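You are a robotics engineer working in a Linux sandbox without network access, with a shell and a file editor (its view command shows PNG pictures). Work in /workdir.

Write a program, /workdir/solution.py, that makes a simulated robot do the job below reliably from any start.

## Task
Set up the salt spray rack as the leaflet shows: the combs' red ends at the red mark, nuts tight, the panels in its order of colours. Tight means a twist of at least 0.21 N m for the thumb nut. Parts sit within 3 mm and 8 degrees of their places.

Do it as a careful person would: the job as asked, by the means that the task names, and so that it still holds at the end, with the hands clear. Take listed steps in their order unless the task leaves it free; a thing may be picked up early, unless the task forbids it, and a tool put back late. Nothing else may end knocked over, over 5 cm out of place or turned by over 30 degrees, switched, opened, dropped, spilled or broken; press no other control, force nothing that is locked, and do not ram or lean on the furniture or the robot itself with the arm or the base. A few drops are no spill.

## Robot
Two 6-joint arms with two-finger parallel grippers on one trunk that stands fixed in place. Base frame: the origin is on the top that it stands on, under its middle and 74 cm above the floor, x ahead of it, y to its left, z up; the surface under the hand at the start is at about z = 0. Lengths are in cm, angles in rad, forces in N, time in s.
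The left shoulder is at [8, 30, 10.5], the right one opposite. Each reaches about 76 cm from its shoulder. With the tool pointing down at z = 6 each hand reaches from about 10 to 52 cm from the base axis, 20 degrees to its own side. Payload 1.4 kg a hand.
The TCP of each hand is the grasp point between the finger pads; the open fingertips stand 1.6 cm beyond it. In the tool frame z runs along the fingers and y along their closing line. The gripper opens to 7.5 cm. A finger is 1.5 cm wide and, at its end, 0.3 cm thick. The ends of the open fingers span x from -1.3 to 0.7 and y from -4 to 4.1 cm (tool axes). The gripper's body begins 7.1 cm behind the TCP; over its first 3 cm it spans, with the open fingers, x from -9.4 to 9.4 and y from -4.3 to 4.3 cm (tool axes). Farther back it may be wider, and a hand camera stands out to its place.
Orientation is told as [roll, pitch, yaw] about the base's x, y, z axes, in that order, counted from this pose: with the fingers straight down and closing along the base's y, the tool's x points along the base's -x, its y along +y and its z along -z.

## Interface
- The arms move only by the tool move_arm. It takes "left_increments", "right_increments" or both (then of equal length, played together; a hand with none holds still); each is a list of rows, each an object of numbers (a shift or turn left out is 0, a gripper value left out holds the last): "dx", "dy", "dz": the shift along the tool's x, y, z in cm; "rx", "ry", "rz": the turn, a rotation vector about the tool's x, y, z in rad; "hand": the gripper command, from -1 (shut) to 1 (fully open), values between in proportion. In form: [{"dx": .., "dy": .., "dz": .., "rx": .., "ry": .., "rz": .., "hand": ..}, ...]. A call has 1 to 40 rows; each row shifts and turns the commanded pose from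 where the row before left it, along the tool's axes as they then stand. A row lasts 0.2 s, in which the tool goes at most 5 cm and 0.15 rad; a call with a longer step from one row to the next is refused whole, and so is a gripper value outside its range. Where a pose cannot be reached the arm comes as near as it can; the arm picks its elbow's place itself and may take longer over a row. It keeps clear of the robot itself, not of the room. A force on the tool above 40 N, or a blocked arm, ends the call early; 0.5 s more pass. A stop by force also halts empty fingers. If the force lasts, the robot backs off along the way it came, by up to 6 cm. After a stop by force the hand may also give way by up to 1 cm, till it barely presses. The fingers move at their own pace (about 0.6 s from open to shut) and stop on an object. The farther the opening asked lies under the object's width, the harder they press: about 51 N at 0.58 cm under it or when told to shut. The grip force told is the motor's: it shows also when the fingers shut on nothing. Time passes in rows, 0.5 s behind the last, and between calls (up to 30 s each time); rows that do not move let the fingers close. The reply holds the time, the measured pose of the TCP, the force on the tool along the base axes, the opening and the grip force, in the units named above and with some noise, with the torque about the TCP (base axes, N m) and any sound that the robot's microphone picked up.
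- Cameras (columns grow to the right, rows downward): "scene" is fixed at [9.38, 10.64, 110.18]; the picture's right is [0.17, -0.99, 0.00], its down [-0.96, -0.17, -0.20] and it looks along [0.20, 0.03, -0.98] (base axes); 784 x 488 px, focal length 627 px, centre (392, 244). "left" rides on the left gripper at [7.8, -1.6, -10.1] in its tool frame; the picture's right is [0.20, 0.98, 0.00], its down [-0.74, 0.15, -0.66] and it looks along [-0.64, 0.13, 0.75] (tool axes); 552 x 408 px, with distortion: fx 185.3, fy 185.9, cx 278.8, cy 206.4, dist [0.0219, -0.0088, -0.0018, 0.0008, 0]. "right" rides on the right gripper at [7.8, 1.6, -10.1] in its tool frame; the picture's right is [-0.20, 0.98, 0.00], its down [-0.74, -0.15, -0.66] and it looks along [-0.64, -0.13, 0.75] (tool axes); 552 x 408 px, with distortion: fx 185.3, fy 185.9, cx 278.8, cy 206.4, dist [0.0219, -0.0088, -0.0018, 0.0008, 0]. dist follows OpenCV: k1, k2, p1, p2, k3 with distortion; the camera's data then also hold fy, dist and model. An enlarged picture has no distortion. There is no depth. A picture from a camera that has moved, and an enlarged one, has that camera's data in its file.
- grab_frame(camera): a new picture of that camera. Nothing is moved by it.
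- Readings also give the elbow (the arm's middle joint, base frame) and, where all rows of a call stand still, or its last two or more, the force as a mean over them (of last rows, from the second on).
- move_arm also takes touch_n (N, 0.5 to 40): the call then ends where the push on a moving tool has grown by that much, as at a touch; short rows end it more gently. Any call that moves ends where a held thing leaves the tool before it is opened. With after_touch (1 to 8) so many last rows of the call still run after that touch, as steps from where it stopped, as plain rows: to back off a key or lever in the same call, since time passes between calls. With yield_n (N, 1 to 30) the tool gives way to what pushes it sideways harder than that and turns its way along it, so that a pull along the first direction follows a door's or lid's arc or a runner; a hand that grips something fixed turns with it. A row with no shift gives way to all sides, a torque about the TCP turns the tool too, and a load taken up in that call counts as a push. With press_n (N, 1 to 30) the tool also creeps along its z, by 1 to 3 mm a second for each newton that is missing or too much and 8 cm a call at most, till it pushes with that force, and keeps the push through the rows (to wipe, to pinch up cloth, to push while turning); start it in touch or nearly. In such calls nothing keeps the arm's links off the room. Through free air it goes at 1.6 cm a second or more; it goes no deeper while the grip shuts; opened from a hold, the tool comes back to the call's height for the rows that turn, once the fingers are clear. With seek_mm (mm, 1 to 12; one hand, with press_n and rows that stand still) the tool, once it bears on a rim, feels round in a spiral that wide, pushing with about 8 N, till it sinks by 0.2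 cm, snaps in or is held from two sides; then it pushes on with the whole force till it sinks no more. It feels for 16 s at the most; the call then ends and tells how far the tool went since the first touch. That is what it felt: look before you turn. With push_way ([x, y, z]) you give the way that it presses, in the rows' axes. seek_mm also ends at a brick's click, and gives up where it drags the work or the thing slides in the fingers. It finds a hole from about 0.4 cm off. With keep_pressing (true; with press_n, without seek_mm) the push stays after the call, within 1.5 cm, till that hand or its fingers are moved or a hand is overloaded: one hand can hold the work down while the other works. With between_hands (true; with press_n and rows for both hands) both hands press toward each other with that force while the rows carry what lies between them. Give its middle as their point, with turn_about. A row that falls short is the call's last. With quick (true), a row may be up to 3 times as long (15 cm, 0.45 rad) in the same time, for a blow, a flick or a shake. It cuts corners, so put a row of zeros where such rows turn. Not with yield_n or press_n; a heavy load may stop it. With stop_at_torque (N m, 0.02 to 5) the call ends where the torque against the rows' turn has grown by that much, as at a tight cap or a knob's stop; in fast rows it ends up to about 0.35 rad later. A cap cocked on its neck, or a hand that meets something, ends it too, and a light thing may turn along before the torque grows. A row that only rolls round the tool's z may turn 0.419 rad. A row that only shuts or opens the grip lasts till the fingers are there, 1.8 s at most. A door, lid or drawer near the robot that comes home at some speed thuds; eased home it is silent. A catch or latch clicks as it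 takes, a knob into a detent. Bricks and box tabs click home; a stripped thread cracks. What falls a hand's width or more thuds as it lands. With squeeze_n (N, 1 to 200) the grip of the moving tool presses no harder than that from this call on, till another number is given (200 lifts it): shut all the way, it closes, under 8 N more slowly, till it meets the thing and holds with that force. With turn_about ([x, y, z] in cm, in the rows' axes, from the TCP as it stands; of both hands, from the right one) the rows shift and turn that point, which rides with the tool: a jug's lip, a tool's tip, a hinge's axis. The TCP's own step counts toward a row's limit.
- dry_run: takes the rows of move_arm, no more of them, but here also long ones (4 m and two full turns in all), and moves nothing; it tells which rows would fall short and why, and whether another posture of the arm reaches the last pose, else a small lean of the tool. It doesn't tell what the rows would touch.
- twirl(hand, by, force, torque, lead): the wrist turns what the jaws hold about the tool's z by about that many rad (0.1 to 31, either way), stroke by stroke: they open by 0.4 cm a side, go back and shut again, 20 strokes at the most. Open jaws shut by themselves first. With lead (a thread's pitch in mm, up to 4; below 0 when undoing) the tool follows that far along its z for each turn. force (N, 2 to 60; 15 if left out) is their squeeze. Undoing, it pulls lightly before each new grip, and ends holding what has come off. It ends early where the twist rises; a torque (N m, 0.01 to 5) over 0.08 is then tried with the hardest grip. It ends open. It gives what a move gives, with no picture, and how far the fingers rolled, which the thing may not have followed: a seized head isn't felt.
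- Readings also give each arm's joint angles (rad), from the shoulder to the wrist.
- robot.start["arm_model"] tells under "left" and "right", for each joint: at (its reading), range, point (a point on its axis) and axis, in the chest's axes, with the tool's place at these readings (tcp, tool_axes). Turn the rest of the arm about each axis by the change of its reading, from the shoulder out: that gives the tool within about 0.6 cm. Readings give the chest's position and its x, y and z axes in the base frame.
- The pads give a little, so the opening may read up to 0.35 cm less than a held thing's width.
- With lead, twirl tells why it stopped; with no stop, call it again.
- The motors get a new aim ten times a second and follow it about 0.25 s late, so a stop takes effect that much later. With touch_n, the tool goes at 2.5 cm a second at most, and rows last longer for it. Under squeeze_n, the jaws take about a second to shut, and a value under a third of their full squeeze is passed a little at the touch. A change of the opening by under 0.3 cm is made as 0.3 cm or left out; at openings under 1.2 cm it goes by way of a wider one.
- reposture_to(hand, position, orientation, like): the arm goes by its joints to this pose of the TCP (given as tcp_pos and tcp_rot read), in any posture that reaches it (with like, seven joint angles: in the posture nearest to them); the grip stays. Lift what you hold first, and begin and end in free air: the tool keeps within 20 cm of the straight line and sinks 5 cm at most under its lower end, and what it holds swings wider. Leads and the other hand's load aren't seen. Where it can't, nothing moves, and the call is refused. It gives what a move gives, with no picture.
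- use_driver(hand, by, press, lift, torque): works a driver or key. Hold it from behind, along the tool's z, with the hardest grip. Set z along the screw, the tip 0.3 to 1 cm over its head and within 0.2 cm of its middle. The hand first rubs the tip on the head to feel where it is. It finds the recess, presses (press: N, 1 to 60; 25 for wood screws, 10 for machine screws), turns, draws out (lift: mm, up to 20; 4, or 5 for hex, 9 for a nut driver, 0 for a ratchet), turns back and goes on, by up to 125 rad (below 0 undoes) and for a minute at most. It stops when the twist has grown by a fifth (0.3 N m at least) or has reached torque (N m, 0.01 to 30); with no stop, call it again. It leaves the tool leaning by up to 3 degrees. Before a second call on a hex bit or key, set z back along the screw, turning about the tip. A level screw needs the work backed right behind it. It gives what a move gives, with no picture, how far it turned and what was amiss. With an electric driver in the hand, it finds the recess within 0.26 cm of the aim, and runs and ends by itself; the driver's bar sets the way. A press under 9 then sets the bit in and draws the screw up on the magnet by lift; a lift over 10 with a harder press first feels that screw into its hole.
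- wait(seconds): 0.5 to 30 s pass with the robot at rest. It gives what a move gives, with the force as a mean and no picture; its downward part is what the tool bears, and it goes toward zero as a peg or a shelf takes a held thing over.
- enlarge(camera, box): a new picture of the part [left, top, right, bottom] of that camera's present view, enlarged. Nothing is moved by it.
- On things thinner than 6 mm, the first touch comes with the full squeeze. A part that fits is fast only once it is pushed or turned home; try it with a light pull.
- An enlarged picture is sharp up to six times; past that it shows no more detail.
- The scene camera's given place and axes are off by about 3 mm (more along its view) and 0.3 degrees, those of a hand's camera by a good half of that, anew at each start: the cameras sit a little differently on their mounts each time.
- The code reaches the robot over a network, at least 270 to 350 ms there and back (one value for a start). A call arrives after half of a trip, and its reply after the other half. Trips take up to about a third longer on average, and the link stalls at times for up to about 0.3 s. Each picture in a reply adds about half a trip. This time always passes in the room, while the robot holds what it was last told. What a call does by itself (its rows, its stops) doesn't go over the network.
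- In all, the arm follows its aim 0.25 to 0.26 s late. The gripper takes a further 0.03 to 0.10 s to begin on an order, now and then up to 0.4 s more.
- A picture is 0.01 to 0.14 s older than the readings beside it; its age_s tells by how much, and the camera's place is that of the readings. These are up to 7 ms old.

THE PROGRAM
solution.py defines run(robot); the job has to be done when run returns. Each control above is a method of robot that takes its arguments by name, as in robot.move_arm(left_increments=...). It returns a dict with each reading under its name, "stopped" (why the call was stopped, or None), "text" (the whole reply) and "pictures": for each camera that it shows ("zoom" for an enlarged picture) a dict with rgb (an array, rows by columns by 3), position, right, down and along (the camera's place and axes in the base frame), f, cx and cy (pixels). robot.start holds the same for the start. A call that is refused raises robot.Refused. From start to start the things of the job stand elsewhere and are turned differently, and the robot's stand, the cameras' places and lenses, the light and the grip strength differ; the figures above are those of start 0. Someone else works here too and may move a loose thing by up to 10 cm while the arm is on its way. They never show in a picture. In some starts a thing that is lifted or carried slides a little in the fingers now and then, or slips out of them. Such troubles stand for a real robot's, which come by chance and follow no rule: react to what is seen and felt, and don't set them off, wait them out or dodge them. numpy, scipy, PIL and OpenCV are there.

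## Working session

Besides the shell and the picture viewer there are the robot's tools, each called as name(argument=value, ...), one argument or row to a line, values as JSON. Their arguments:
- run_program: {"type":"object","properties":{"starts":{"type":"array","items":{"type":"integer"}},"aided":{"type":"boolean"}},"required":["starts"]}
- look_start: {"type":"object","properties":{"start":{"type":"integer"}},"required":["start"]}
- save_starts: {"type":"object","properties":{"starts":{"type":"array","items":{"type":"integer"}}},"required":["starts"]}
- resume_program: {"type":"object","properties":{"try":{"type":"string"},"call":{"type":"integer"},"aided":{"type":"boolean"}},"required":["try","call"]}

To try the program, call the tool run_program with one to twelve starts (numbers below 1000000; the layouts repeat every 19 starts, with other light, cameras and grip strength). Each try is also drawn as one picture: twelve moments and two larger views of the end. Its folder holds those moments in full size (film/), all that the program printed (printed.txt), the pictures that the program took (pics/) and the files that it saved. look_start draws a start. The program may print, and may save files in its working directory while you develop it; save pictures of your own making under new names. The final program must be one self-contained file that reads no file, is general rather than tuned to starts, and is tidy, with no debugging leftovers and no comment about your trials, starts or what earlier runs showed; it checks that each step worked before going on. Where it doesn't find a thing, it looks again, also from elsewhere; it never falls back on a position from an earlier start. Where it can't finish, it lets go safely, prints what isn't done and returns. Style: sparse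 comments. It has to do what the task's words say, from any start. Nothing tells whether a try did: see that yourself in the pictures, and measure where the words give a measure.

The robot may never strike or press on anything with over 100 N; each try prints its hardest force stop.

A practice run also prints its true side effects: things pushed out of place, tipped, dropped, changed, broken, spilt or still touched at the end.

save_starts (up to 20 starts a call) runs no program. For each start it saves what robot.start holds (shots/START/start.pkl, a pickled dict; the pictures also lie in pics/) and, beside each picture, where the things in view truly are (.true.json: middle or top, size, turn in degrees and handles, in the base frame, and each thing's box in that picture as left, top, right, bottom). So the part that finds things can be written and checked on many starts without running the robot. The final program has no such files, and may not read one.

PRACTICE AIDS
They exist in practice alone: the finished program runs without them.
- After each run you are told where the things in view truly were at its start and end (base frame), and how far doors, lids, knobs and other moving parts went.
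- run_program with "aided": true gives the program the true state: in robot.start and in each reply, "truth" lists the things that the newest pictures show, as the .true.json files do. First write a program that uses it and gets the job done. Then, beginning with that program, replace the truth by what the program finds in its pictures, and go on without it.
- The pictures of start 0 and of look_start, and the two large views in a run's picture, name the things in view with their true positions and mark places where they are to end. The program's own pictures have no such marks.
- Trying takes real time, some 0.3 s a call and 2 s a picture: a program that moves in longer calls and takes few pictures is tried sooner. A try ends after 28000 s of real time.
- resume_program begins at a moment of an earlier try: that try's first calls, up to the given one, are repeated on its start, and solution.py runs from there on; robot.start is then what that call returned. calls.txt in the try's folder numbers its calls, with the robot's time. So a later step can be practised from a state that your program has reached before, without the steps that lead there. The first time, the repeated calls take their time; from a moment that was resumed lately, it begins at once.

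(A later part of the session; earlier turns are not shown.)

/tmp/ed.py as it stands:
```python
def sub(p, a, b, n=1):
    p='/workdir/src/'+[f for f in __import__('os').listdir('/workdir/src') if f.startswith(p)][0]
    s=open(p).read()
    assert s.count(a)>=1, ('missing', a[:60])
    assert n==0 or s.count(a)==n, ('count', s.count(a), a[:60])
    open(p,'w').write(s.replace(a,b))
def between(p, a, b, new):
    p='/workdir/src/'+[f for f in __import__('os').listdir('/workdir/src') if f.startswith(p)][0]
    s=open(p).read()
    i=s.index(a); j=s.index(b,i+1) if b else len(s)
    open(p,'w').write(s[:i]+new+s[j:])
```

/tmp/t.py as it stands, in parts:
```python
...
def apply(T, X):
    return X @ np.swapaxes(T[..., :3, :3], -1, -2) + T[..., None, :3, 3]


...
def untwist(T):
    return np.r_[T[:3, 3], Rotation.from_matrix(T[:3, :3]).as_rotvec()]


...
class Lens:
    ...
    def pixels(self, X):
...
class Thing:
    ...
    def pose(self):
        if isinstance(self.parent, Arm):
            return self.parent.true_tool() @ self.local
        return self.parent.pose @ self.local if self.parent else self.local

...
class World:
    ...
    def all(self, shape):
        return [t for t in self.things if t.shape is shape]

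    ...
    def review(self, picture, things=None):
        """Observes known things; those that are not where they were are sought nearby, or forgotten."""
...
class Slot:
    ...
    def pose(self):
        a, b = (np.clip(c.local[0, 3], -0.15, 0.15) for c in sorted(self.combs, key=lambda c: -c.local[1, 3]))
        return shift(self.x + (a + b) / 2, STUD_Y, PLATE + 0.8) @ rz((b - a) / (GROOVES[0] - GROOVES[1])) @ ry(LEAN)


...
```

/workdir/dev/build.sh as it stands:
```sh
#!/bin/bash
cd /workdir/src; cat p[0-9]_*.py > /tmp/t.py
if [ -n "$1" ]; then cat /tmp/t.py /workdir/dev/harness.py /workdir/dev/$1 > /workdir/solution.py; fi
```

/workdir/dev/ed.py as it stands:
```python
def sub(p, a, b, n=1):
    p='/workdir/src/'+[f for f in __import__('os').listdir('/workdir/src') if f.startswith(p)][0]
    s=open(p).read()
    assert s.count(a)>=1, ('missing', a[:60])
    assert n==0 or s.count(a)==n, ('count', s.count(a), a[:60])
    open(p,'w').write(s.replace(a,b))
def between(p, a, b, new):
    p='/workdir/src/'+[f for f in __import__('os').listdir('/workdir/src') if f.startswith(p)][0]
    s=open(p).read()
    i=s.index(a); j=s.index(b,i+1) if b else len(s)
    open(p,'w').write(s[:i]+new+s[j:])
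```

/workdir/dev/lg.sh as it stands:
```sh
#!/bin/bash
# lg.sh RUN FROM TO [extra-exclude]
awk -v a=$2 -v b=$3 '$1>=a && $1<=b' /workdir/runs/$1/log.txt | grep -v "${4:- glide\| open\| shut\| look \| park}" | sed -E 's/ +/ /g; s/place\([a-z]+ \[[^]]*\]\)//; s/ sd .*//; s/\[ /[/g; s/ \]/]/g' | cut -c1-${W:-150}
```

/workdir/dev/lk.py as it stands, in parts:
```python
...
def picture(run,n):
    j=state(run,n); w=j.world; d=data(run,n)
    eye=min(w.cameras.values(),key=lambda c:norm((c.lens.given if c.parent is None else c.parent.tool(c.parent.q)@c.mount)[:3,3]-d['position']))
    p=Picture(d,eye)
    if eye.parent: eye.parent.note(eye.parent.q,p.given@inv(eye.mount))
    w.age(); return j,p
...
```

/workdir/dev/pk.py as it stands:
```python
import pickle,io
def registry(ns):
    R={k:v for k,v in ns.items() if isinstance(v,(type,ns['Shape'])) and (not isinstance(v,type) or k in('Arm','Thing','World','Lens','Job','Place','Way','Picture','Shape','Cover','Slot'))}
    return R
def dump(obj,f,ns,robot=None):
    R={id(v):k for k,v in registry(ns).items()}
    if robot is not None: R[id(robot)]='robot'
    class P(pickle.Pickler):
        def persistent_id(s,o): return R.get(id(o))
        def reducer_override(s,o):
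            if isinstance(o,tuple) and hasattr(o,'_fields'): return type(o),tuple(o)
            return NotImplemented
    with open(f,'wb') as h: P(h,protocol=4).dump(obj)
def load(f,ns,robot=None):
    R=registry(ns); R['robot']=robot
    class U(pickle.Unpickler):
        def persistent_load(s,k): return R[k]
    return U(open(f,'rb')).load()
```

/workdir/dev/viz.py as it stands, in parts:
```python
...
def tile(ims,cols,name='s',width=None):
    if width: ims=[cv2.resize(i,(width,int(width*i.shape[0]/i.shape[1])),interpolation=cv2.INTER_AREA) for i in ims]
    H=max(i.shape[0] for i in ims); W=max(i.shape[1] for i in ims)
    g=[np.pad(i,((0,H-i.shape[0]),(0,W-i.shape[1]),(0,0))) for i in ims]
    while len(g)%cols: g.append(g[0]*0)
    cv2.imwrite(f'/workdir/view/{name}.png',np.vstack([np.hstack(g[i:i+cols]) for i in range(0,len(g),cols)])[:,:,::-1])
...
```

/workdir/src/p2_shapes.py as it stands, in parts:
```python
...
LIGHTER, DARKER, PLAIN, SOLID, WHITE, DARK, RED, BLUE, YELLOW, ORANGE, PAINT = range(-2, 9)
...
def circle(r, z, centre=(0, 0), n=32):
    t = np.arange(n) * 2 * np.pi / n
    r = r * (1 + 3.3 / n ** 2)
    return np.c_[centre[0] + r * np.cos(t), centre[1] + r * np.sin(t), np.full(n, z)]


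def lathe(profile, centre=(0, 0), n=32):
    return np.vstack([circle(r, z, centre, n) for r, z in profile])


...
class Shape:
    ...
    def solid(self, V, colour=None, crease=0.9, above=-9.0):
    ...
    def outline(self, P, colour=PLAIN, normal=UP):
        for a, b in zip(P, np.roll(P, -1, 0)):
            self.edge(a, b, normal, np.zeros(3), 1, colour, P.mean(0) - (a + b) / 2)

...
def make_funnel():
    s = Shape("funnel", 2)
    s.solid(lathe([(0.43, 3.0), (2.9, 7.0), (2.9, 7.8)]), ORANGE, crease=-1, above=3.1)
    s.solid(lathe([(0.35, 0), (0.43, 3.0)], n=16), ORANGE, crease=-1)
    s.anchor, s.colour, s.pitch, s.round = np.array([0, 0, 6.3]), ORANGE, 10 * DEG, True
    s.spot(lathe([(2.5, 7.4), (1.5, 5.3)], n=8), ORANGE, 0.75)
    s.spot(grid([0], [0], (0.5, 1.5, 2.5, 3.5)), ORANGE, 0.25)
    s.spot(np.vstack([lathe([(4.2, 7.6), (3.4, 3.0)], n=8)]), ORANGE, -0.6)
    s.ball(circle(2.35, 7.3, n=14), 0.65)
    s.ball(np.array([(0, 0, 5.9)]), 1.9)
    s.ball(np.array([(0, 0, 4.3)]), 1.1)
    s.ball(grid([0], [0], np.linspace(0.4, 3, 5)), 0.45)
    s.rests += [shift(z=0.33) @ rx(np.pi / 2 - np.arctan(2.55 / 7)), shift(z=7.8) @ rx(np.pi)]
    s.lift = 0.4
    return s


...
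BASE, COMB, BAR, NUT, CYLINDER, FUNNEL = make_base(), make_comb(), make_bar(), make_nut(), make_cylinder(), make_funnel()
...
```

```bash
cd /workdir; cat src/p3_vision.py
```

```text
# ---------------------------------------------------------------- pictures

TABLE_TINT = np.array([-0.26, -0.01])


class Lens:
    def __init__(self, data):
        self.size = np.array(np.shape(data["rgb"])[1::-1])
        self.focal = np.array([data["f"], data.get("fy", data["f"])])
        self.centre = np.array([data["cx"], data["cy"]])
        self.distortion = data.get("dist")
        left, _, right = np.linalg.svd(np.c_[data["right"], data["down"], data["along"]])
        self.given = shift(*data["position"])
        self.given[:3, :3] = left @ right

    def pixels(self, X):
        p = X[..., :2] / np.maximum(X[..., 2:], 0.5)
        if self.distortion is not None:
            k1, k2, p1, p2, _ = self.distortion
            x, y = p[..., 0], p[..., 1]
            r2 = np.minimum(x * x + y * y, 5)
            g = 1 + k1 * r2 + k2 * r2 * r2
            p = np.stack([x * g + 2 * p1 * x * y + p2 * (r2 + 2 * x * x),
                          y * g + p1 * (r2 + 2 * y * y) + 2 * p2 * x * y], -1)
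        return p * self.focal + self.centre

    def shows(self, U, border=3):
        return ((U > border) & (U < self.size - border)).all(-1)

    def may_show(self, X):
        U = self.pixels(X[X[:, 2] > 1])
        return len(U) > 0 and (U.max(0) > 0).all() and (U.min(0) < self.size).all()


class Picture(Lens):
    def __init__(self, data, eye):
        super().__init__(data)
        self.eye, self.rgb = eye, np.asarray(data["rgb"])
        L = np.log(cv2.GaussianBlur(self.rgb.astype(np.float32), (0, 0), 0.6) + 20)
        self.shades = np.dstack([L.mean(2), 1.3 * (L[..., 0] - L[..., 1]), L[..., 2] - L[..., 1]])
        self.sort_colours()

    def sort_colours(self):
        """Maps of how well each pixel fits each colour, with the table as white balance."""
        L = np.log(cv2.GaussianBlur(self.rgb.astype(np.float32), (0, 0), 0.8) + 10)
        u, v, light = L[..., 0] - L[..., 1], L[..., 2] - L[..., 1], L[..., 1]
        table = (u < -0.14) & (u > -0.45) & (v - u > 0.13) & (np.abs(v) < 0.15) & (light > 4.2)
        if table.mean() > 0.06:
            self.eye.cast = np.array([np.median(u[table]), np.median(v[table])]) - TABLE_TINT
        level = np.median(light[table]) if table.mean() > 0.02 else np.percentile(light, 60) + 0.25
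        u, v, light = u - self.eye.cast[0], v - self.eye.cast[1], light - level
        self.tints = np.dstack([u, v, light])
        table = ramp(u, -0.09, -0.19) * ramp(np.abs(v), 0.25, 0.12) * ramp(light, -1.3, -0.8)
        red = ramp(u, 0.15, 0.4) * ramp(v + 0.4 * u, -0.1, 0.08)
        blue = ramp(v, 0.16, 0.33) * ramp(u, 0.1, -0.1)
        yellow = ramp(v, -0.25, -0.5) * ramp(u, -0.27, -0.12) * ramp(u + 0.3 * v, 0.14, 0.02)
        orange = ramp(v + 0.4 * u, 0, -0.2) * ramp(u + 0.3 * v, 0.1, 0.25)
        green = ramp(u, -0.15, -0.3) * ramp(v, -0.15, -0.28)
        white = ramp(np.hypot(u + 0.03, v + 0.03), 0.24, 0.15) * ramp(light, -0.3, -0.05)
        paint = np.maximum.reduce([red, blue, yellow, green])
        self.maps = np.stack([0 * u, 1 - table, white, ramp(light, -0.55, -0.95), red, blue, yellow, orange, paint])
        self.maps = self.maps.astype(np.float32)

    def sample(self, maps, colour, U):
        I = np.clip(U, 0, self.size - 1).astype(int)
        return maps[colour, I[..., 1], I[..., 0]]

    def tint(self, X, cover):
        """The colour at some points and a 1, both weighted by the pixels that show them."""
        X = X[(X[:, 2] > 2) & self.shows(self.pixels(X))]
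        I = self.pixels(X[~cover.hides(X)]).astype(int)
        pixels = len(np.unique(I // 2, axis=0))
        return np.r_[np.median(self.tints[I[:, 1], I[:, 0]], 0), 1] * pixels if pixels > 4 else np.zeros(4)

    def steps(self, U, N, reach, coarse=1, colour=PLAIN):
        """Strength of a change of colour along each normal, at every half (coarse) pixel."""
        shades = cv2.GaussianBlur(self.shades, (0, 0), 0.5 * coarse) if coarse > 1 else self.shades
        s = np.arange(-reach - 1, reach + 1.01, 0.5) * coarse
        along, total = np.c_[N[:, 1], -N[:, 0]], 0
        for k in (-1.2, 0, 1.2):
            Q = (U[:, None] + s[:, None] * N[:, None] + k * along[:, None] - 0.5).astype(np.float32)
            total = total + cv2.remap(shades, Q[..., 0], Q[..., 1], cv2.INTER_LINEAR, borderMode=cv2.BORDER_REPLICATE) / 3
        change = total[:, 3:-1] - total[:, 1:-3]
        inward = np.reshape(np.select([colour == LIGHTER, colour == DARKER], [1, -1], 0), (-1, 1))
        return norm(change, axis=2) * np.where(inward * change[..., 0] < 0, 0.05, 1)


def pierced(X, eye, solids, margin):
    """Which of the points cannot be seen from the eye."""
    hit = np.zeros(len(X), bool)
    for S in solids:
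        a, b = X @ S[:, :3].T + S[:, 3] - margin, (eye - X) @ S[:, :3].T
        t = -a / np.where(np.abs(b) < 1e-9, 1e-9, b)
        enter, leave = np.where(b < -1e-9, t, 0).max(1), np.where(b >= -1e-9, t, 1).min(1)
        hit |= np.maximum(enter, 0) < np.minimum(leave, 1)
    return hit


def near_rays(X, centres, radii):
    t = np.clip(X @ centres.T / (X * X).sum(1)[:, None], 0, 1)
    return norm(t[..., None] * X[:, None] - centres, axis=2) < radii


class Cover:
    """What may hide a point from a camera: shapes and balls, in the camera's frame."""

    def __init__(self, shapes, balls):
        self.shapes, self.balls = shapes, balls
        bounds = [np.vstack(shape.corners) for shape, _, _ in shapes]
        self.centres = np.array([apply(M, (V.max(0) + V.min(0))[None] / 2)[0] for V, (_, M, _) in zip(bounds, shapes)])
        self.radii = np.array([norm(np.ptp(V, axis=0)) / 2 + 1 for V in bounds])

    def hides(self, X):
        hit = near_rays(X, self.balls[:, :3], self.balls[:, 3]).any(1)
        if self.shapes:
            for close, (shape, M, margin) in zip(near_rays(X, self.centres, self.radii).T, self.shapes):
                close = close & ~hit
                if close.any():
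                    back = inv(M)
                    hit[close] = pierced(apply(back, X[close]), back[:3, 3], shape.solids, margin)
        return hit


class Contour:
    """Points on the visible edges of a shape with the pose M in a picture's camera frame."""

    def __init__(self, picture, shape, M, cover):
        eye, E = inv(M)[:3, 3], shape.edges
        front1, front2 = (((eye - E[:, :3]) * E[:, k:k + 3]).sum(1) > 0 for k in (6, 9))
        keep = np.where(E[:, 12] > 0, front1 | front2, front1 != front2)
        E, colour = E[keep], np.where(front1 & front2, PLAIN, E[:, 13])[keep].astype(int)
        a, d = E[:, :3], E[:, 3:6] - E[:, :3]
        sight = a + d / 2 - eye
        count = norm(np.cross(d, sight), axis=1) / np.maximum((sight ** 2).sum(1), 25) * picture.focal[0]
        count /= np.clip(count.sum() / 150, 1.2, 3)
        ends = np.r_[0, np.cumsum(np.minimum(count, 400))]
        u = np.arange(0.5, ends[-1])
        i = np.searchsorted(ends, u) - 1
        X = a[i] + d[i] * ((u - ends[i]) / (ends[i + 1] - ends[i]))[:, None]
        Y = apply(M, X)
        ok = (Y[:, 2] > 2) & picture.shows(picture.pixels(Y), 4)
        ok[ok] = ~pierced(X[ok], eye, shape.solids, -0.03)
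        self.whole = ok.sum()
        ok[ok] = ~cover.hides(Y[ok])
        ok[np.flatnonzero(ok)[RNG.permutation(ok.sum())[900:]]] = False
        self.X, self.Y, i = X[ok], Y[ok], i[ok]
        self.U, self.colour, self.edge = picture.pixels(self.Y), colour[i], np.flatnonzero(keep)[i]
        T = unit(picture.pixels(apply(M, self.X + 0.01 * unit(d[i]))) - self.U)
        N = np.c_[-T[:, 1], T[:, 0]]
        inward = picture.pixels(apply(M, self.X + 0.01 * E[i, 14:17])) - self.U
        self.N = N * np.where((inward * N).sum(1) < 0, -1, 1)[:, None]


def pixel_jacobian(picture, M, X):
    U = picture.pixels(apply(M, X))
    return np.stack([(picture.pixels(apply(M @ twist(1e-4 * e), X)) - U) * 1e4 for e in np.eye(6)], 2)


def align(picture, U, N, colour, J, C):
    """The twist, within the spread C, that best puts outlines around their colours."""
    used = np.flatnonzero(colour > 0)
    if len(used) < 8:
        return np.zeros(6)
    used = RNG.permutation(used)[:250]
    U, N, colour, root = U[used], N[used], colour[used], np.linalg.cholesky(C)
    J = (J[used] @ root).astype(np.float32)
    weight = 1 / np.sqrt(np.bincount(colour)[colour])
    weight /= weight.sum()
    width = np.median(np.sqrt((J ** 2).sum((1, 2)) / 2))
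    Z = np.vstack([np.zeros(6), RNG.normal(size=(1200, 6)) * 1.2])
    maps, scale = picture.maps.copy(), 1.0
    while True:
        blur = max(1.2, 0.4 * width * scale)
        for c in np.unique(colour):
            maps[c] = cv2.blur(cv2.blur(picture.maps[c], (int(1.2 * blur) * 2 + 1,) * 2), (int(blur) * 2 + 1,) * 2)
        Q = U + (Z.astype(np.float32) @ J.reshape(-1, 6).T).reshape(len(Z), -1, 2)
        contrast = picture.sample(maps, colour, Q + blur * N) - picture.sample(maps, colour, Q - blur * N)
        best = Z[np.argsort(0.002 * (Z * Z).sum(1) - contrast @ weight)[:16]]
        if width * scale < 1.0:
            return root @ best[0]
        scale *= 0.65
        Z = np.vstack([best, np.repeat(best, 24, 0) + RNG.normal(size=(384, 6)) * scale * 0.65])


def nearest_steps(strength, expected, window):
    s = (np.arange(strength.shape[1]) - strength.shape[1] // 2) * 0.5
    peak = np.zeros(strength.shape, bool)
    peak[:, 1:-1] = (strength[:, 1:-1] >= strength[:, :-2]) & (strength[:, 1:-1] > strength[:, 2:])
    score = peak * strength / (strength + 0.05) * np.exp(-0.5 * ((s - expected[:, None]) / window) ** 2)
    j, rows = np.clip(score.argmax(1), 1, len(s) - 2), np.arange(len(strength))
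    a, b, c = strength[rows, j - 1], strength[rows, j], strength[rows, j + 1]
    offset = s[j] + 0.25 * np.clip((a - c) / np.minimum(a - 2 * b + c, -1e-6), -1, 1)
    return offset, np.where(score[rows, j] > 0.02, (b / (b + 0.04)) ** 2, 0)


class Fit:
    """A shape's pose in a picture, sought within the spread C around M; quality is the share of edges met."""

    def __init__(self, picture, shape, M, C, cover, coarse=0):
        self.M, self.quality, self.contrast, self.points = M, 0.0, 0.0, 0
        total, prior = np.zeros(7), block_diag(inv(C), 0)
        blur = np.diag([0] * 6 + [1 / 0.3 ** 2])  # blur moves all edges in or out alike
        for window, scale in [(0, 1)] + [(2.5, coarse)] * (coarse > 0) + [(2.5, 1), (1.5, 1), (1.0, 1)]:
            c = Contour(picture, shape, self.M, cover)
            if len(c.X) < 15:
                return
            J = pixel_jacobian(picture, self.M, c.X)
            if shape.round:
                J[..., 5] = 0
            if window == 0:
                d = align(picture, c.U, c.N, c.colour, J, C)
            else:
                J = np.c_[(J * c.N[..., None]).sum(1) / scale, np.ones(len(J))]
                strength = picture.steps(c.U, c.N, 7, scale, c.colour)
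                noise = 0.35 ** 2 + (0.015 * picture.focal[0] / scale / np.median(c.Y[:, 2])) ** 2
                d = np.r_[self.best_start(strength, J[:, :6], C, total[:6]), 0] if window == 2.5 else np.zeros(7)
                for _ in range(4):
                    offset, weight = nearest_steps(strength, J @ d, window)
                    weight = weight / (1 + ((offset - J @ d) / (0.5 * window)) ** 2)
                    W = J.T * weight * min(1, 40 / max(weight.sum(), 1)) / noise
                    d = np.linalg.solve(W @ J + prior + blur, W @ offset - prior @ total)
            total[:6] += d[:6]
            self.M = self.M @ twist(d[:6])
        self.contour, self.points = c, len(c.X)
        miss = offset - J @ d
        self.met = (np.abs(miss) < 1) & (weight > 0.1)
        self.quality = self.met.mean()
        coloured = c.colour > 0
        if coloured.sum() > 5:
            inside, outside = (picture.sample(picture.maps, c.colour, c.U + k * c.N) for k in (2, -2))
            self.contrast = (inside - outside)[coloured].mean()
        noise = inv(W @ J + 0.01 * prior + blur)
        self.noise = noise[:6, :6]
        self.shifted = untwist(inv(M) @ self.M) + (noise @ (W @ miss - 0.01 * prior @ total - blur @ d))[:6]

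    @staticmethod
    def best_start(strength, J, C, total):
        """Tries many small twists, so that the fit does not settle on a neighbouring line."""
        root = np.linalg.cholesky(inv(inv(C) + J.T @ J / (len(J) * 1.5)))
        used = RNG.permutation(len(J))[:300]
        gain = np.sqrt(strength[used] / (strength[used] + 0.1))
        D, rows = np.vstack([np.zeros(6), RNG.normal(size=(900, 6)) @ root.T]), np.arange(len(used))
        for scale in (0.6, 0.35, 0.2, 0.1):
            smooth = gaussian_filter1d(gain, 3 * scale, axis=1)
            j = np.clip(np.rint(D @ J[used].T * 2).astype(int) + gain.shape[1] // 2, 0, gain.shape[1] - 1)
            cost = 0.003 * (((D + total) @ inv(C)) * (D + total)).sum(1) - smooth[rows, j].mean(1)
            best = D[np.argsort(cost)[:12]]
            D = np.vstack([best, np.repeat(best, 25, 0) + RNG.normal(size=(300, 6)) @ root.T * scale])
        return best[0]


def candidates(picture, camera, shape, rest, cover, allowed):
    """Likely poses of a shape that rests on the table, best first."""
    anchor = apply(rest, shape.anchor[None])[0]
    rows, cols = np.nonzero(picture.maps[shape.colour, ::2, ::2] > 0.5)
    rays = np.c_[(np.c_[cols, rows] * 2 + 0.5 - picture.centre) / picture.focal, np.ones(len(rows))]
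    fall = rays @ camera[2, :3]
    rays = (rays * ((anchor[2] - camera[2, 3]) / np.minimum(fall, -1e-6))[:, None])[fall < -0.1]
    seeds = apply(camera, rays)
    keep = allowed(seeds)
    cell = 0.5 if shape.colour in (RED, ORANGE, YELLOW, BLUE) else 1.0
    _, first = np.unique(np.rint(seeds[keep, :2] / cell), axis=0, return_index=True)
    seeds, rays = seeds[keep][first], rays[keep][first]
    seeds = RNG.permutation(seeds[~cover.hides(rays)])[:700] if len(seeds) else seeds
    if not len(seeds):
        return []
    upright = shape.round and abs(rest[2, 2]) > 0.99
    yaws = np.zeros(1) if upright else np.arange(0, 2 * np.pi, shape.pitch)
    turned = rz(yaws) @ shift(-anchor[0], -anchor[1]) @ rest
    spots = apply(turned, shape.spots[:, :3]) @ camera[:3, :3]
    origins = apply(inv(camera), seeds * [1, 1, 0])
    colour, weight = shape.spots[:, 3].astype(int), shape.spots[:, 4]
    score = np.zeros((len(seeds), len(yaws)))
    for i, origin in enumerate(origins):
        U = picture.pixels(spots + origin)
        score[i] = np.where(picture.shows(U, 0), picture.sample(picture.maps, colour, U), 0.3) @ weight
    found = []
    while len(found) < 5 and score.max() > 0.4:
        i, j = np.unravel_index(score.argmax(), score.shape)
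        found.append((score[i, j], shift(*seeds[i, :2]) @ turned[j]))
        score[np.ix_(norm(seeds - seeds[i], axis=1) < 2.5, np.cos(yaws - yaws[j]) > 0.9)] = 0
    return found
```

```bash
cd /workdir/dev; export OMP_NUM_THREADS=1 OPENBLAS_NUM_THREADS=1; cat viz.py | head -40; cat > f1.py <<'E'
from lk import *
ims=[]
for n in map(int,sys.argv[2:]):
    j,p=picture(sys.argv[1],n); w=j.world
    w.review(p); f=[a.held for a in w.arms if a.held][0]
    im=p.rgb.copy(); M=inv(p.eye.pose)@f.pose
    for P,c in ((circle(0.3,3.0),(0,255,0)),(circle(0.35,0),(255,255,0)),(circle(2.9,7.8),(255,255,255))):
        for u in p.pixels(apply(M,P)): cv2.circle(im,tuple(map(int,u)),1,c,-1)
    cy=min(w.all(CYLINDER),key=lambda c:norm(c.pose[:2,3]-f.pose[:2,3])); M=inv(p.eye.pose)@cy.pose
    for P in (circle(1.25,10),circle(2.2,0.6)):
        for u in p.pixels(apply(M,P)): cv2.circle(im,tuple(map(int,u)),1,(255,0,255),-1)
    d=untwist(inv(cy.pose)@f.pose); print(n,d[:3],(inv(cy.pose)@f.pose)[:3,2], untwist(cy.local)[:3], cy.local[:3,2])
    ims.append(im)
tile(ims,2)
E
python f1.py 034_start23 1737 1769 1971 1989
```

```text
import sys; sys.path.insert(0,'/tmp')
from t import *
import t as TT
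import pickle,time,glob
np.set_printoptions(precision=2,suppress=True,linewidth=200)
NAMES={'rack base':'base','slotted comb':'comb','clamp bar':'bar','thumb nut':'nut','fog cylinder':'cylinder','fog funnel':'funnel','funnel stand':'stand','panel block':'block'}
def middle(t):
    V=apply(t.pose,np.vstack(t.shape.corners)); return (V.max(0)+V.min(0))/2
def overlay(w,p,k=1.5,things=None):
    im=cv2.resize(p.rgb,None,fx=k,fy=k,interpolation=cv2.INTER_CUBIC)
    for t in things or w.known():
        c=Contour(p,t.shape,inv(p.eye.pose)@t.pose,w.cover(p.eye,[t]))
        for u in c.U: im[int(u[1]*k),int(u[0]*k)]=(255,0,255)
    return im
def tile(ims,cols,name='s',width=None):
    if width: ims=[cv2.resize(i,(width,int(width*i.shape[0]/i.shape[1])),interpolation=cv2.INTER_AREA) for i in ims]
    H=max(i.shape[0] for i in ims); W=max(i.shape[1] for i in ims)
    g=[np.pad(i,((0,H-i.shape[0]),(0,W-i.shape[1]),(0,0))) for i in ims]
    while len(g)%cols: g.append(g[0]*0)
    cv2.imwrite(f'/workdir/view/{name}.png',np.vstack([np.hstack(g[i:i+cols]) for i in range(0,len(g),cols)])[:,:,::-1])
def fitview(p,fit,k=2,pad=25):
    im=cv2.resize(p.rgb,None,fx=k,fy=k,interpolation=cv2.INTER_CUBIC); c=fit.contour
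    for u,m in zip(c.U,fit.met): cv2.circle(im,(int(u[0]*k),int(u[1]*k)),1,(0,255,0) if m else (255,0,255),-1)
    lo=np.maximum(c.U.min(0)-pad,0)*k; hi=(c.U.max(0)+pad)*k
    return im[int(lo[1]):int(hi[1]),int(lo[0]):int(hi[0])]
1737 [-0.05  0.21 10.34] [-0.01  0.    1.  ] [7.56 5.16 1.4 ] [ 0. -0.  1.]
1769 [-0.4   0.1  10.11] [ 0.03 -0.01  1.  ] [7.56 5.16 1.4 ] [ 0. -0.  1.]
1971 [ 0.11 -0.06 11.63] [ 0.   -0.01  1.  ] [7.58 5.03 1.38] [-0.02  0.01  1.  ]
1989 [ 0.03 -0.05  5.8 ] [ 0.01 -0.02  1.  ] [7.49 5.02 1.39] [-0.01  0.01  1.  ]
```

View /workdir/view/s.png

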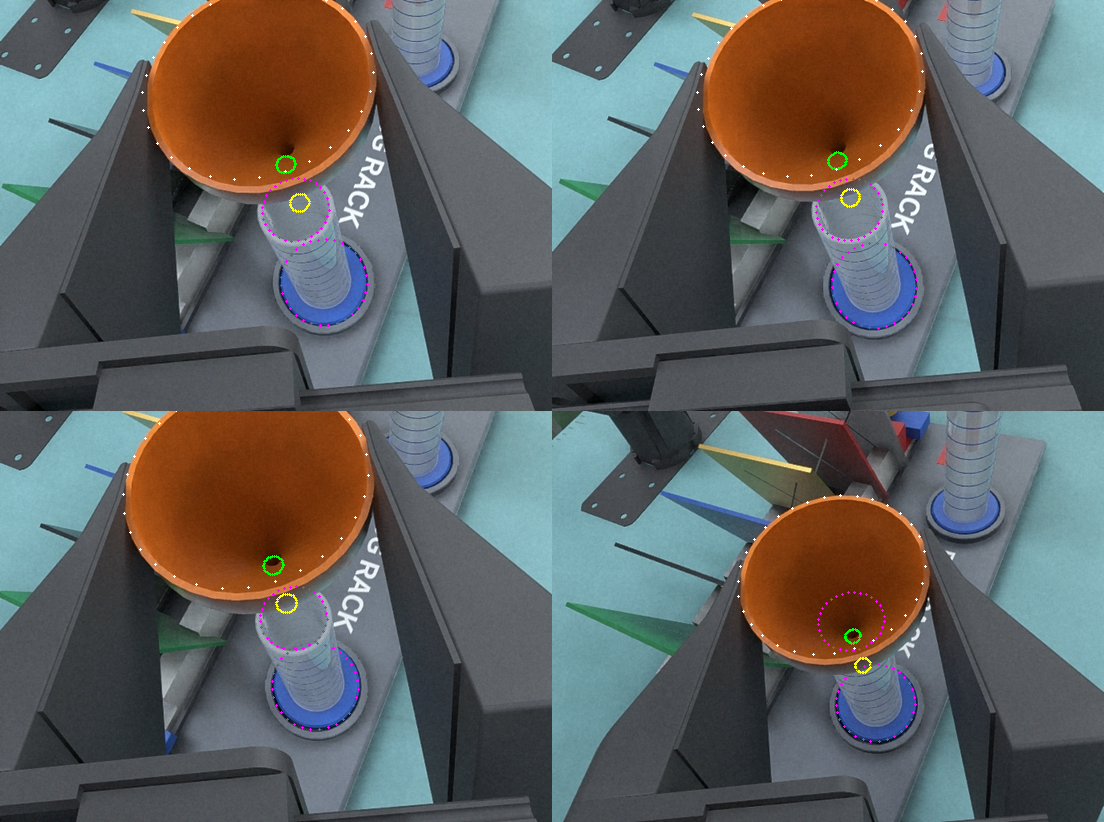

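```bash
cd /workdir/dev; export OMP_NUM_THREADS=1 OPENBLAS_NUM_THREADS=1; python - <<'E'
from ed import *
sub('p2','''    s.solid(lathe([(0.35, 0), (0.43, 3.0)], n=16), ORANGE, crease=-1)
''','''    s.solid(lathe([(0.35, 0), (0.43, 3.0)], n=16), ORANGE, crease=-1)
    s.outline(circle(2.9, 7.8), ORANGE)
    s.outline(circle(2.75, 7.8), DARKER)
''')
E
./build.sh; grep -h -A6 '"fog funnel' ../shots/0/pics/*scene*.true.json | head -12; python f1.py 034_start23 1737 1769 1971 1989; python - <<'E'
import cv2
im=cv2.imread('/workdir/view/s.png'); a=im[0:230,120:400]; b=im[470:700,700:980]
import numpy as np
cv2.imwrite('/workdir/view/s.png',cv2.resize(np.hstack([a,b]),None,fx=2.2,fy=2.2,interpolation=cv2.INTER_CUBIC))
E
```

```text
{"time_s": 0.0, "things": [{"name": "rack base", "centre": [27.7, 18.2, 2.5], "size": [32.4, 17.0, 4.9], "yaw": -94.0, "tilt": 0, "foot_top_z": [0.0, 4.9], "box": [292, 197, 473, 331]}, {"name": "slotted comb", "centre": [46.6, 37.8, 1.6], "size": [30.0, 1.2, 3.2], "yaw": -103.0, "tilt": 0, "foot_top_z": [0.0, 3.2], "box": [212, 113, 363, 179]}, {"name": "clamp bar", "centre": [34.9, -20.7, 0.5], "size": [2.0, 7.2, 1.0], "yaw": 171.0, "tilt": 0, "foot_top_z": [0.0, 1.0], "box": [575, 247, 619, 271]}, {"name": "slotted comb", "centre": [43.9, -2.0, 1.6], "size": [30.0, 1.2, 3.2], "yaw": -90.0, "tilt": 0, "foot_top_z": [0.0, 3.2], "box": [416, 176, 582, 212]}, {"name": "clamp bar", "centre": [6.5, -9.2, 0.5], "size": [2.0, 7.2, 1.0], "yaw": 108.0, "tilt": 0, "foot_top_z": [0.0, 1.0], "box": [501, 389, 521, 434]}, {"name": "silver test panel", "centre": [21.2, 47.1, 5.6], "size": [0.2, 7.0, 10.0], "yaw": -61.0, "tilt": 2, "foot_top_z": [0.6, 10.6], "box": [182, 241, 211, 290]}, {"name": "red test panel", "centre": [15.3, 57.6, 5.6], "size": [0.2, 7.0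, 10.0], "yaw": -61.0, "tilt": 2, "foot_top_z": [0.6, 10.6], "box": [111, 266, 145, 314]}, {"name": "gold test panel", "centre": [25.1, 40.2, 5.6], "size": [0.2, 7.0, 10.0], "yaw": -61.0, "tilt": 2, "foot_top_z": [0.6, 10.6]}, {"name": "blue test panel", "centre": [17.3, 54.1, 5.6], "size": [0.2, 7.0, 10.0], "yaw": -61.0, "tilt": 2, "foot_top_z": [0.6, 10.6], "box": [135, 258, 167, 306]}, {"name": "black test panel", "centre": [23.0, 43.9, 5.6], "size": [0.2, 7.0, 10.0], "yaw": -61.0, "tilt": 2, "foot_top_z": [0.6, 10.6], "box": [202, 234, 215, 275]}, {"name": "green test panel", "centre": [19.2, 50.6, 5.6], "size": [0.2, 7.0, 10.0], "yaw": -61.0, "tilt": 2, "foot_top_z": [0.6, 10.6], "box": [159, 249, 190, 298]}, {"name": "fog cylinder", "centre": [16.8, -8.6, 5.0], "size": [4.4, 4.4, 10.0], "yaw": 79.0, "tilt": 0, "foot_top_z": [0.0, 10.0], "box": [503, 337, 536, 363]}, {"name": "fog funnel", "centre": [37.3, -7.1, 4.7], "size": [5.8, 5.8, 7.8], "yaw": 45.0, "tilt": 0, "foot_top_z": [0.8, 8.6], "box": [513, 206, 549, 242]}, {"name": "fog cylinder", "centre": [25.6, -15.8, 5.0], "size": [4.4, 4.4, 10.0], "yaw": 75.0, "tilt": 0, "foot_top_z": [0.0, 10.0], "box": [550, 291, 588, 319]}, {"name": "fog funnel", "centre": [31.6, -30.7, 3.9], "size": [5.8, 5.8, 7.8], "yaw": -169.0, "tilt": 0, "foot_top_z": [0.0, 7.8], "box": [648, 264, 687, 299]}, {"name": "thumb nut", "centre": [23.7, -4.1, 0.8], "size": [2.8, 2.8, 1.6], "yaw": -50.0, "tilt": 0, "foot_top_z": [0.0, 1.6], "box": [487, 297, 504, 314]}]}
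1737 [-1.02  0.26 10.31] [0.14 0.   0.99] [7.57 5.16 1.4 ] [ 0. -0.  1.]
1769 [-1.29  0.14 10.09] [ 0.17 -0.01  0.99] [7.56 5.16 1.4 ] [ 0. -0.  1.]
1971 [-0.27 -0.13 11.81] [0.09 0.01 1.  ] [7.58 5.03 1.38] [-0.02  0.01  1.  ]
1989 [-0.35 -0.1   5.89] [0.09 0.   1.  ] [7.49 5.02 1.39] [-0.01  0.01  1.  ]
```

View /workdir/view/s.png

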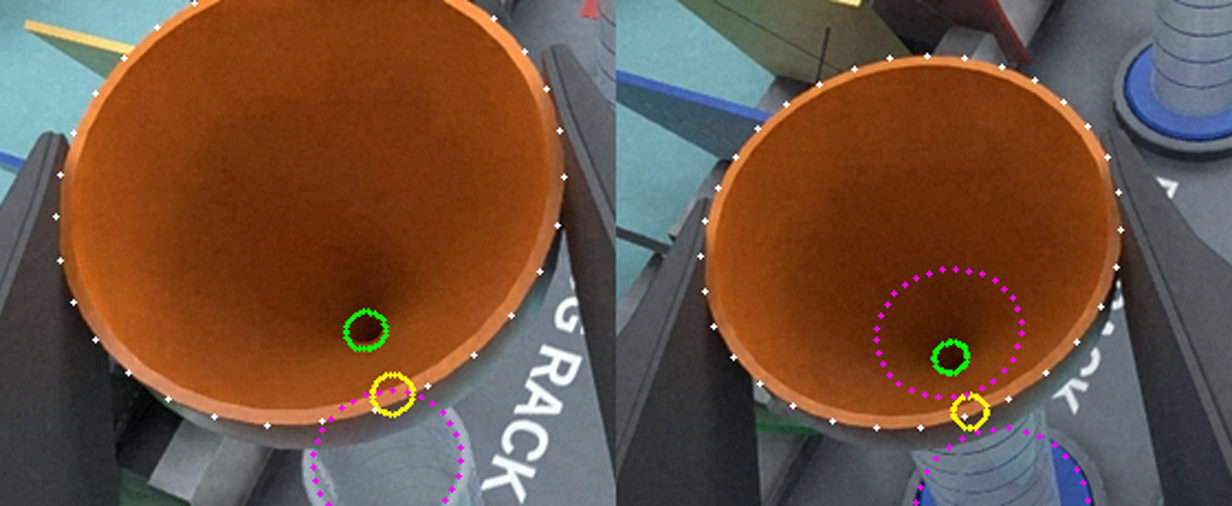

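```bash
cd /workdir/dev; export OMP_NUM_THREADS=1 OPENBLAS_NUM_THREADS=1; cat fv.py; python fv.py 034_start21:1254:5 034_start21:1254:1 034_start21:1408:5 034_start21:1408:1
```

```text
from lk import *
ims=[]
for a in sys.argv[1:]:
    run,n,k=a.split(':'); j,p=picture(run,int(n)); w=j.world; t=w.things[int(k)]
    if not t.known: continue
    w.bearings(p)
    M,H=w.relative(t,p.eye); C=2*H@w.P@H.T+spread(0.03,0.1); cover=w.cover(p.eye,[t])
    fs=[Fit(p,t.shape,M,C+s*w.slack(t),cover,c) for s,c in ((0,0),(1,0),(1,3),(1,6),(9,6))]
    f=max(fs,key=lambda f:f.quality)
    print(a,f.points,[round(g.quality,2) for g in fs],round(f.contrast,2),f.shifted[:3],f.shifted[3:]/DEG)
    im=fitview(p,f,2); s=400/max(im.shape[:2]); ims.append(cv2.resize(im,None,fx=s,fy=s,interpolation=cv2.INTER_AREA))
tile(ims,3 if len(ims)>4 else 2)
034_start21:1254:5 192 [np.float64(0.91), np.float64(0.92), np.float64(0.92), np.float64(0.92), np.float64(0.91)] 0.5 [-0.09 -0.03  0.05] [-0.27  0.27  0.01]
034_start21:1254:1 394 [np.float64(0.83), np.float64(0.85), np.float64(0.83), np.float64(0.84), np.float64(0.83)] 0.99 [-0.02 -0.07 -0.01] [-0.43  0.14 -0.08]
034_start21:1408:5 140 [np.float64(0.89), np.float64(0.64), np.float64(0.89), np.float64(0.91), np.float64(0.91)] 0.23 [-0.23 -0.07  0.32] [-0.66  1.88 -0.01]
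034_start21:1408:1 365 [np.float64(0.87), np.float64(0.86), np.float64(0.85), np.float64(0.85), np.float64(0.86)] 1.0 [0.02 0.01 0.01] [-0.19 -0.09  0.16]
```

View /workdir/view/s.png

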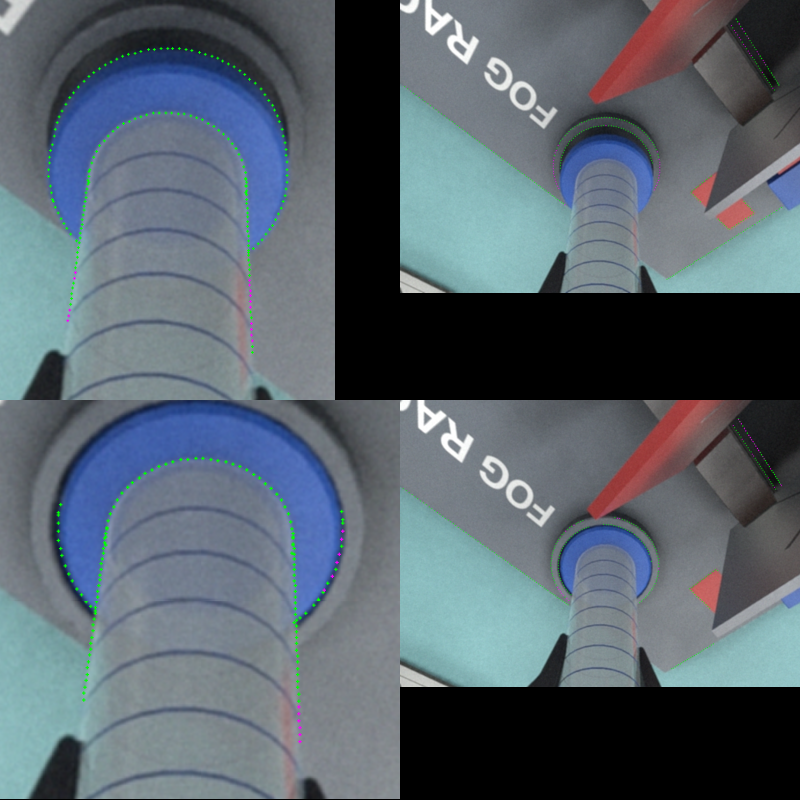

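```bash
cd /workdir/dev; n=$(grep "deliver\* \[silver" ../runs/034_start29/log.txt | head -1 | awk '{print $1}'); W=130 ./lg.sh 034_start29 $n $((n+95)) ' open\| shut\| look \| park' | head -60
```

```text
1275 1735s = watch True [-0.06 -0.02 -0.] [-0.13 2.04 -0.1]
1275 1735s plan green panel16 [6.29 way(0.9 left f81 t0 o2.2) [[0. 0. 0.]]]
1275 1735s plan blue panel15 [9.09 way(2.1 left f144 t0 o2.2) [[0. 0. 0.]]]
1275 1735s plan red panel14 [9.94 way(0.2 left f49 t1 o2.2) [[0. 0. 0.]]]
1275 1735s plan silver panel17 [1.72 way(0.4 left f81 t0 o2.2) [[0. 0. 0.]]]
1275 1735s deliver* [silver panel17] 
1275 1735s plan silver panel17 [1.55 way(0.4 left f81 t0 o2.2) [[0. 0. 0.]]]
1275 1735s pick* silver panel17 way(0.4 left f81 t0 o2.2)
1277 1741s travel right [23.43 -30.37 24.22] [-1. -29. 9. -8. 0. 1.]
1277 1741s grasp silver panel17 way(0.4 left f81 t0 o2.2)
1280 1749s travel left [22.52 18.09 14.8] [-85. -19. 39. -13. 38. -72.]
1284 1754s glide left [25.92 19.39 10.97] [-73. -22. 50. -30. 40. -88.]
1287 1757s glide left [26.79 19.67 9.82] [-70. -22. 53. -36. 41. -92.]
1288 1758s settle 0.68
1291 1762s glide left [26.86 19.72 12.9] [-69. -24. 47. -28. 41. -93.]
1291 1762s check_hold left
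1292 1762s plan silver panel17 [1.19 way(0.0 left f81 t0 o0.0) [[0. 0. 0.]]]
1292 1762s insert* silver panel17  [0. 0. 0.]
1292 1762s bring left silver panel17  [0. 0. 0.]
1294 1768s travel left [27.76 -5.44 14.87] [-81. 30. -14. -10. 44. -102.]
1296 1768s = watch True [-0.29 -0.14 4.22] [-1.08 0.86 0.26]
1298 1773s glide left [27.89 -4.89 12.45] [-81. 30. -8. -15. 43. -102.]
1298 1773s enter left silver panel17  .
1299 1773s = watch True [0.03 -0.28 1.79] [-1.19 1.73 -0.03]
1306 1783s settle 0.95
1307 1783s = watch True [-0.22 -0.04 2.79] [0.21 -0.4 0.17]
1308 1786s settle 0.44
1309 1786s = watch True [-0.23 -0.04 2.82] [0.38 -0.36 0.19]
1310 1788s settle 0.65
1311 1788s = watch True [-0.15 -0.02 2.85] [0.52 -0.39 0.07]
1313 1792s settle 0.86
1314 1793s touch -0.81 [0.15 -0.08 1.73] [-0.12 1.18 -0.15] aim [0. 0. 0.]
1314 1793s push_home left silver panel17  .
1316 1796s glide left [27.84 -4.19 10.87] [-81. 29. -2. -20. 44. -103.]
1317 1797s glide left [27.81 -4.11 10.86] [-81. 28. -1. -22. 44. -103.]
1317 1797s line_up left silver panel17  .
1318 1797s = watch True [-0. -0.28 0.18] [0.15 0.38 -0.08]
1319 1800s settle 0.48
1320 1800s = watch True [-0.02 0.13 0.21] [0.37 0.19 0.27]
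1322 1803s settle 0.80
1323 1803s = watch True [0.03 0.01 0.26] [0.42 0.24 0.05]
1325 1805s = watch True [0.02 0.03 0.27] [0.59 0.31 0.08]
1327 1808s glide left [27.99 -4. 11.01] [-81. 26. 2. -25. 44. -104.]
1328 1808s = watch True [0.02 0.04 0.34] [1.28 -0.88 -0.35]
1328 1808s draw_out left silver panel17  0.50
1330 1812s glide left [27.76 -4.71 13.18] [-81. 27. -5. -18. 44. -103.]
1330 1812s enter left silver panel17  .
1331 1812s = watch True [-0.18 0.16 2.64] [1.19 -0.62 0.19]
1337 1822s settle 0.48
1338 1823s touch -0.70 [0.12 -0.11 1.85] [0.01 0.75 -0.34] aim [0. 0. 0.]
1338 1823s push_home left silver panel17  .
1340 1825s glide left [27.88 -4.13 10.97] [-81. 28. -1. -21. 43. -103.]
1341 1827s glide left [27.83 -4. 10.9] [-81. 27. 0. -22. 44. -103.]
1341 1827s line_up left silver panel17  .
1342 1827s = watch True [-0.03 -0.29 0.33] [0.15 0.04 -0.21]
1344 1831s settle 0.49
1345 1831s = watch True [-0.03 0.09 0.35] [0.1 -0.1 -0.11]
1350 1839s settle 2.83
1351 1839s = watch True [-0.04 0.09 0.37] [0.17 -0.29 0.09]
1353 1841s = watch True [-0.02 0.1 0.4] [0.22 -0.36 0.08]
```

```bash
cd /workdir/dev; W=130 ./lg.sh 034_start27 27 260 ' open\| shut\| look \| park\| settle\| glide' | head -75
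```

```text
 27 42s travel right [23.58 -29.22 25.3] [-0. -29. 9. -8. 1. 1.]
 27 42s look_at [4.42 -56.93 -0.] 10
 30 49s travel right [8.39 -51.27 19.49] [-79. -43. 36. -24. -14. -100.]
 32 49s colour_order*
 32 49s deliver* [comb7 comb8] 
 32 49s plan comb7 [2.66 way(0.4 right f94 t0 o3.2) [[0. 0. 0.]]]
 32 49s plan comb8 [1.87 way(0.9 right f64 t0 o3.2) [[0. 0. 0.]]]
 32 49s pick* comb8 way(0.9 right f64 t0 o3.2)
 32 49s grasp comb8 way(0.9 right f64 t0 o3.2)
 36 63s travel right [46.4 -40.73 8.] [-9. 38. -25. -9. -1. 90.]
 47 76s check_hold right
 48 76s plan comb8 [0.97 way(0.0 right f64 t0 o0.0) [[0. 0. 0.]]]
 48 76s insert* comb8  [0. 0. 0.]
 48 76s bring right comb8  [0. 0. 0.]
 50 82s travel right [23.77 -19.74 8.51] [33. -3. 27. -20. -0. 39.]
 53 82s = watch True [0.07 0.11 4.23] [-0.09 -0.34 -0.1]
 55 87s enter right comb8  .
 57 87s = watch True [0.05 -0.03 0.92] [-0.09 -0.2 0.06]
 61 91s = watch True [-0.21 0.14 1.03] [0.94 1.14 0.11]
 63 94s touch -0.06 [0.1 -0.1 0.18] [-0.91 -0.94 0.18] aim [0. 0. 0.]
 75 110s touch 0.03 [-0.1 -0.02 0.41] [-0.34 -0.45 -0.1] aim [-0.02 0. -0.03]
 87 125s touch -0.01 [0.21 -0.08 0.14] [-0.51 -1.32 0.08] aim [0.02 -0. -0.]
 91 127s = watch True [-0.22 0.13 0.93] [0.96 2.4 -0.51]
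 100 137s = watch True [-0.33 0.28 1.] [1.36 1.84 -0.1]
 110 152s touch 0.25 [-0.06 0.12 0.64] [0.48 -0.4 0.18] aim [0.05 -0.03 -0.]
 117 160s touch 0.34 [0.07 0.04 0.63] [0.27 -0.81 0.02] aim [0.05 0. 0.07]
 122 166s touch -0.06 [0.17 -0.19 0.17] [-0.49 -1.04 0.1] aim [0.16 -0.05 0.11]
 126 168s = watch True [-0.32 0.08 1.08] [1.3 2.16 -0.22]
 136 180s = watch True [-0.3 0.18 0.99] [0.84 1.55 -0.31]
 140 186s touch 0.30 [0.07 0.14 0.61] [0.3 -0.72 0.02] aim [-0.01 0.05 0.03]
 149 197s touch 0.39 [0.23 0.2 0.6] [0.38 -1.11 -0.01] aim [0.13 0.19 0.09]
 159 209s touch -0.01 [0.07 -0.16 0.14] [-0.4 -1.32 -0.02] aim [0.02 0.01 0.12]
 163 211s = watch True [-0.25 0.09 0.97] [1.47 1.2 -0.25]
 174 224s = watch True [-0.75 0.22 1.11] [0.8 1.43 -0.41]
 184 237s = watch True [-0.72 0.22 1.1] [0.78 1.49 -0.36]
 189 242s = watch True [-0.73 0.41 1.12] [1.42 1.37 0.06]
 192 247s touch 0.39 [-0.24 0.23 0.56] [-0.08 -1.28 0.04] aim [-0.3 0.13 0.05]
 204 262s touch 0.08 [0.06 -0.17 0.09] [-1.62 -1.81 0.02] aim [-0.09 -0. 0.1]
 216 277s touch 0.02 [0.17 -0.19 0.09] [-1.21 -1.61 -0.06] aim [0.11 -0.15 0.09]
 218 279s enter TROUBLE the comb does not go into its place
 218 279s draw_out right comb8  1.20
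 220 281s insert TROUBLE the comb does not go into its place
 220 281s recover
 221 282s plan comb8 [1.27 way(0.0 right f64 t0 o0.0) [[0. 0. 0.]]]
 221 282s insert* comb8  [0. 0. 0.]
 221 282s bring right comb8  [0. 0. 0.]
 223 284s travel right [23.88 -19.59 8.58] [34. -1. 25. -18. -1. 39.]
 226 284s = watch True [-0.27 -0.06 4.31] [-0.48 0.63 -0.14]
 228 289s enter right comb8  .
 230 289s = watch True [-0.11 -0.21 1.01] [-0.46 0.54 -0.14]
 240 302s = watch True [-0.17 0.08 1.03] [0.76 1.13 -0.01]
 250 316s touch -0.07 [0.22 -0.13 0.06] [-1.09 -1.34 -0.07] aim [0. 0. 0.]
```

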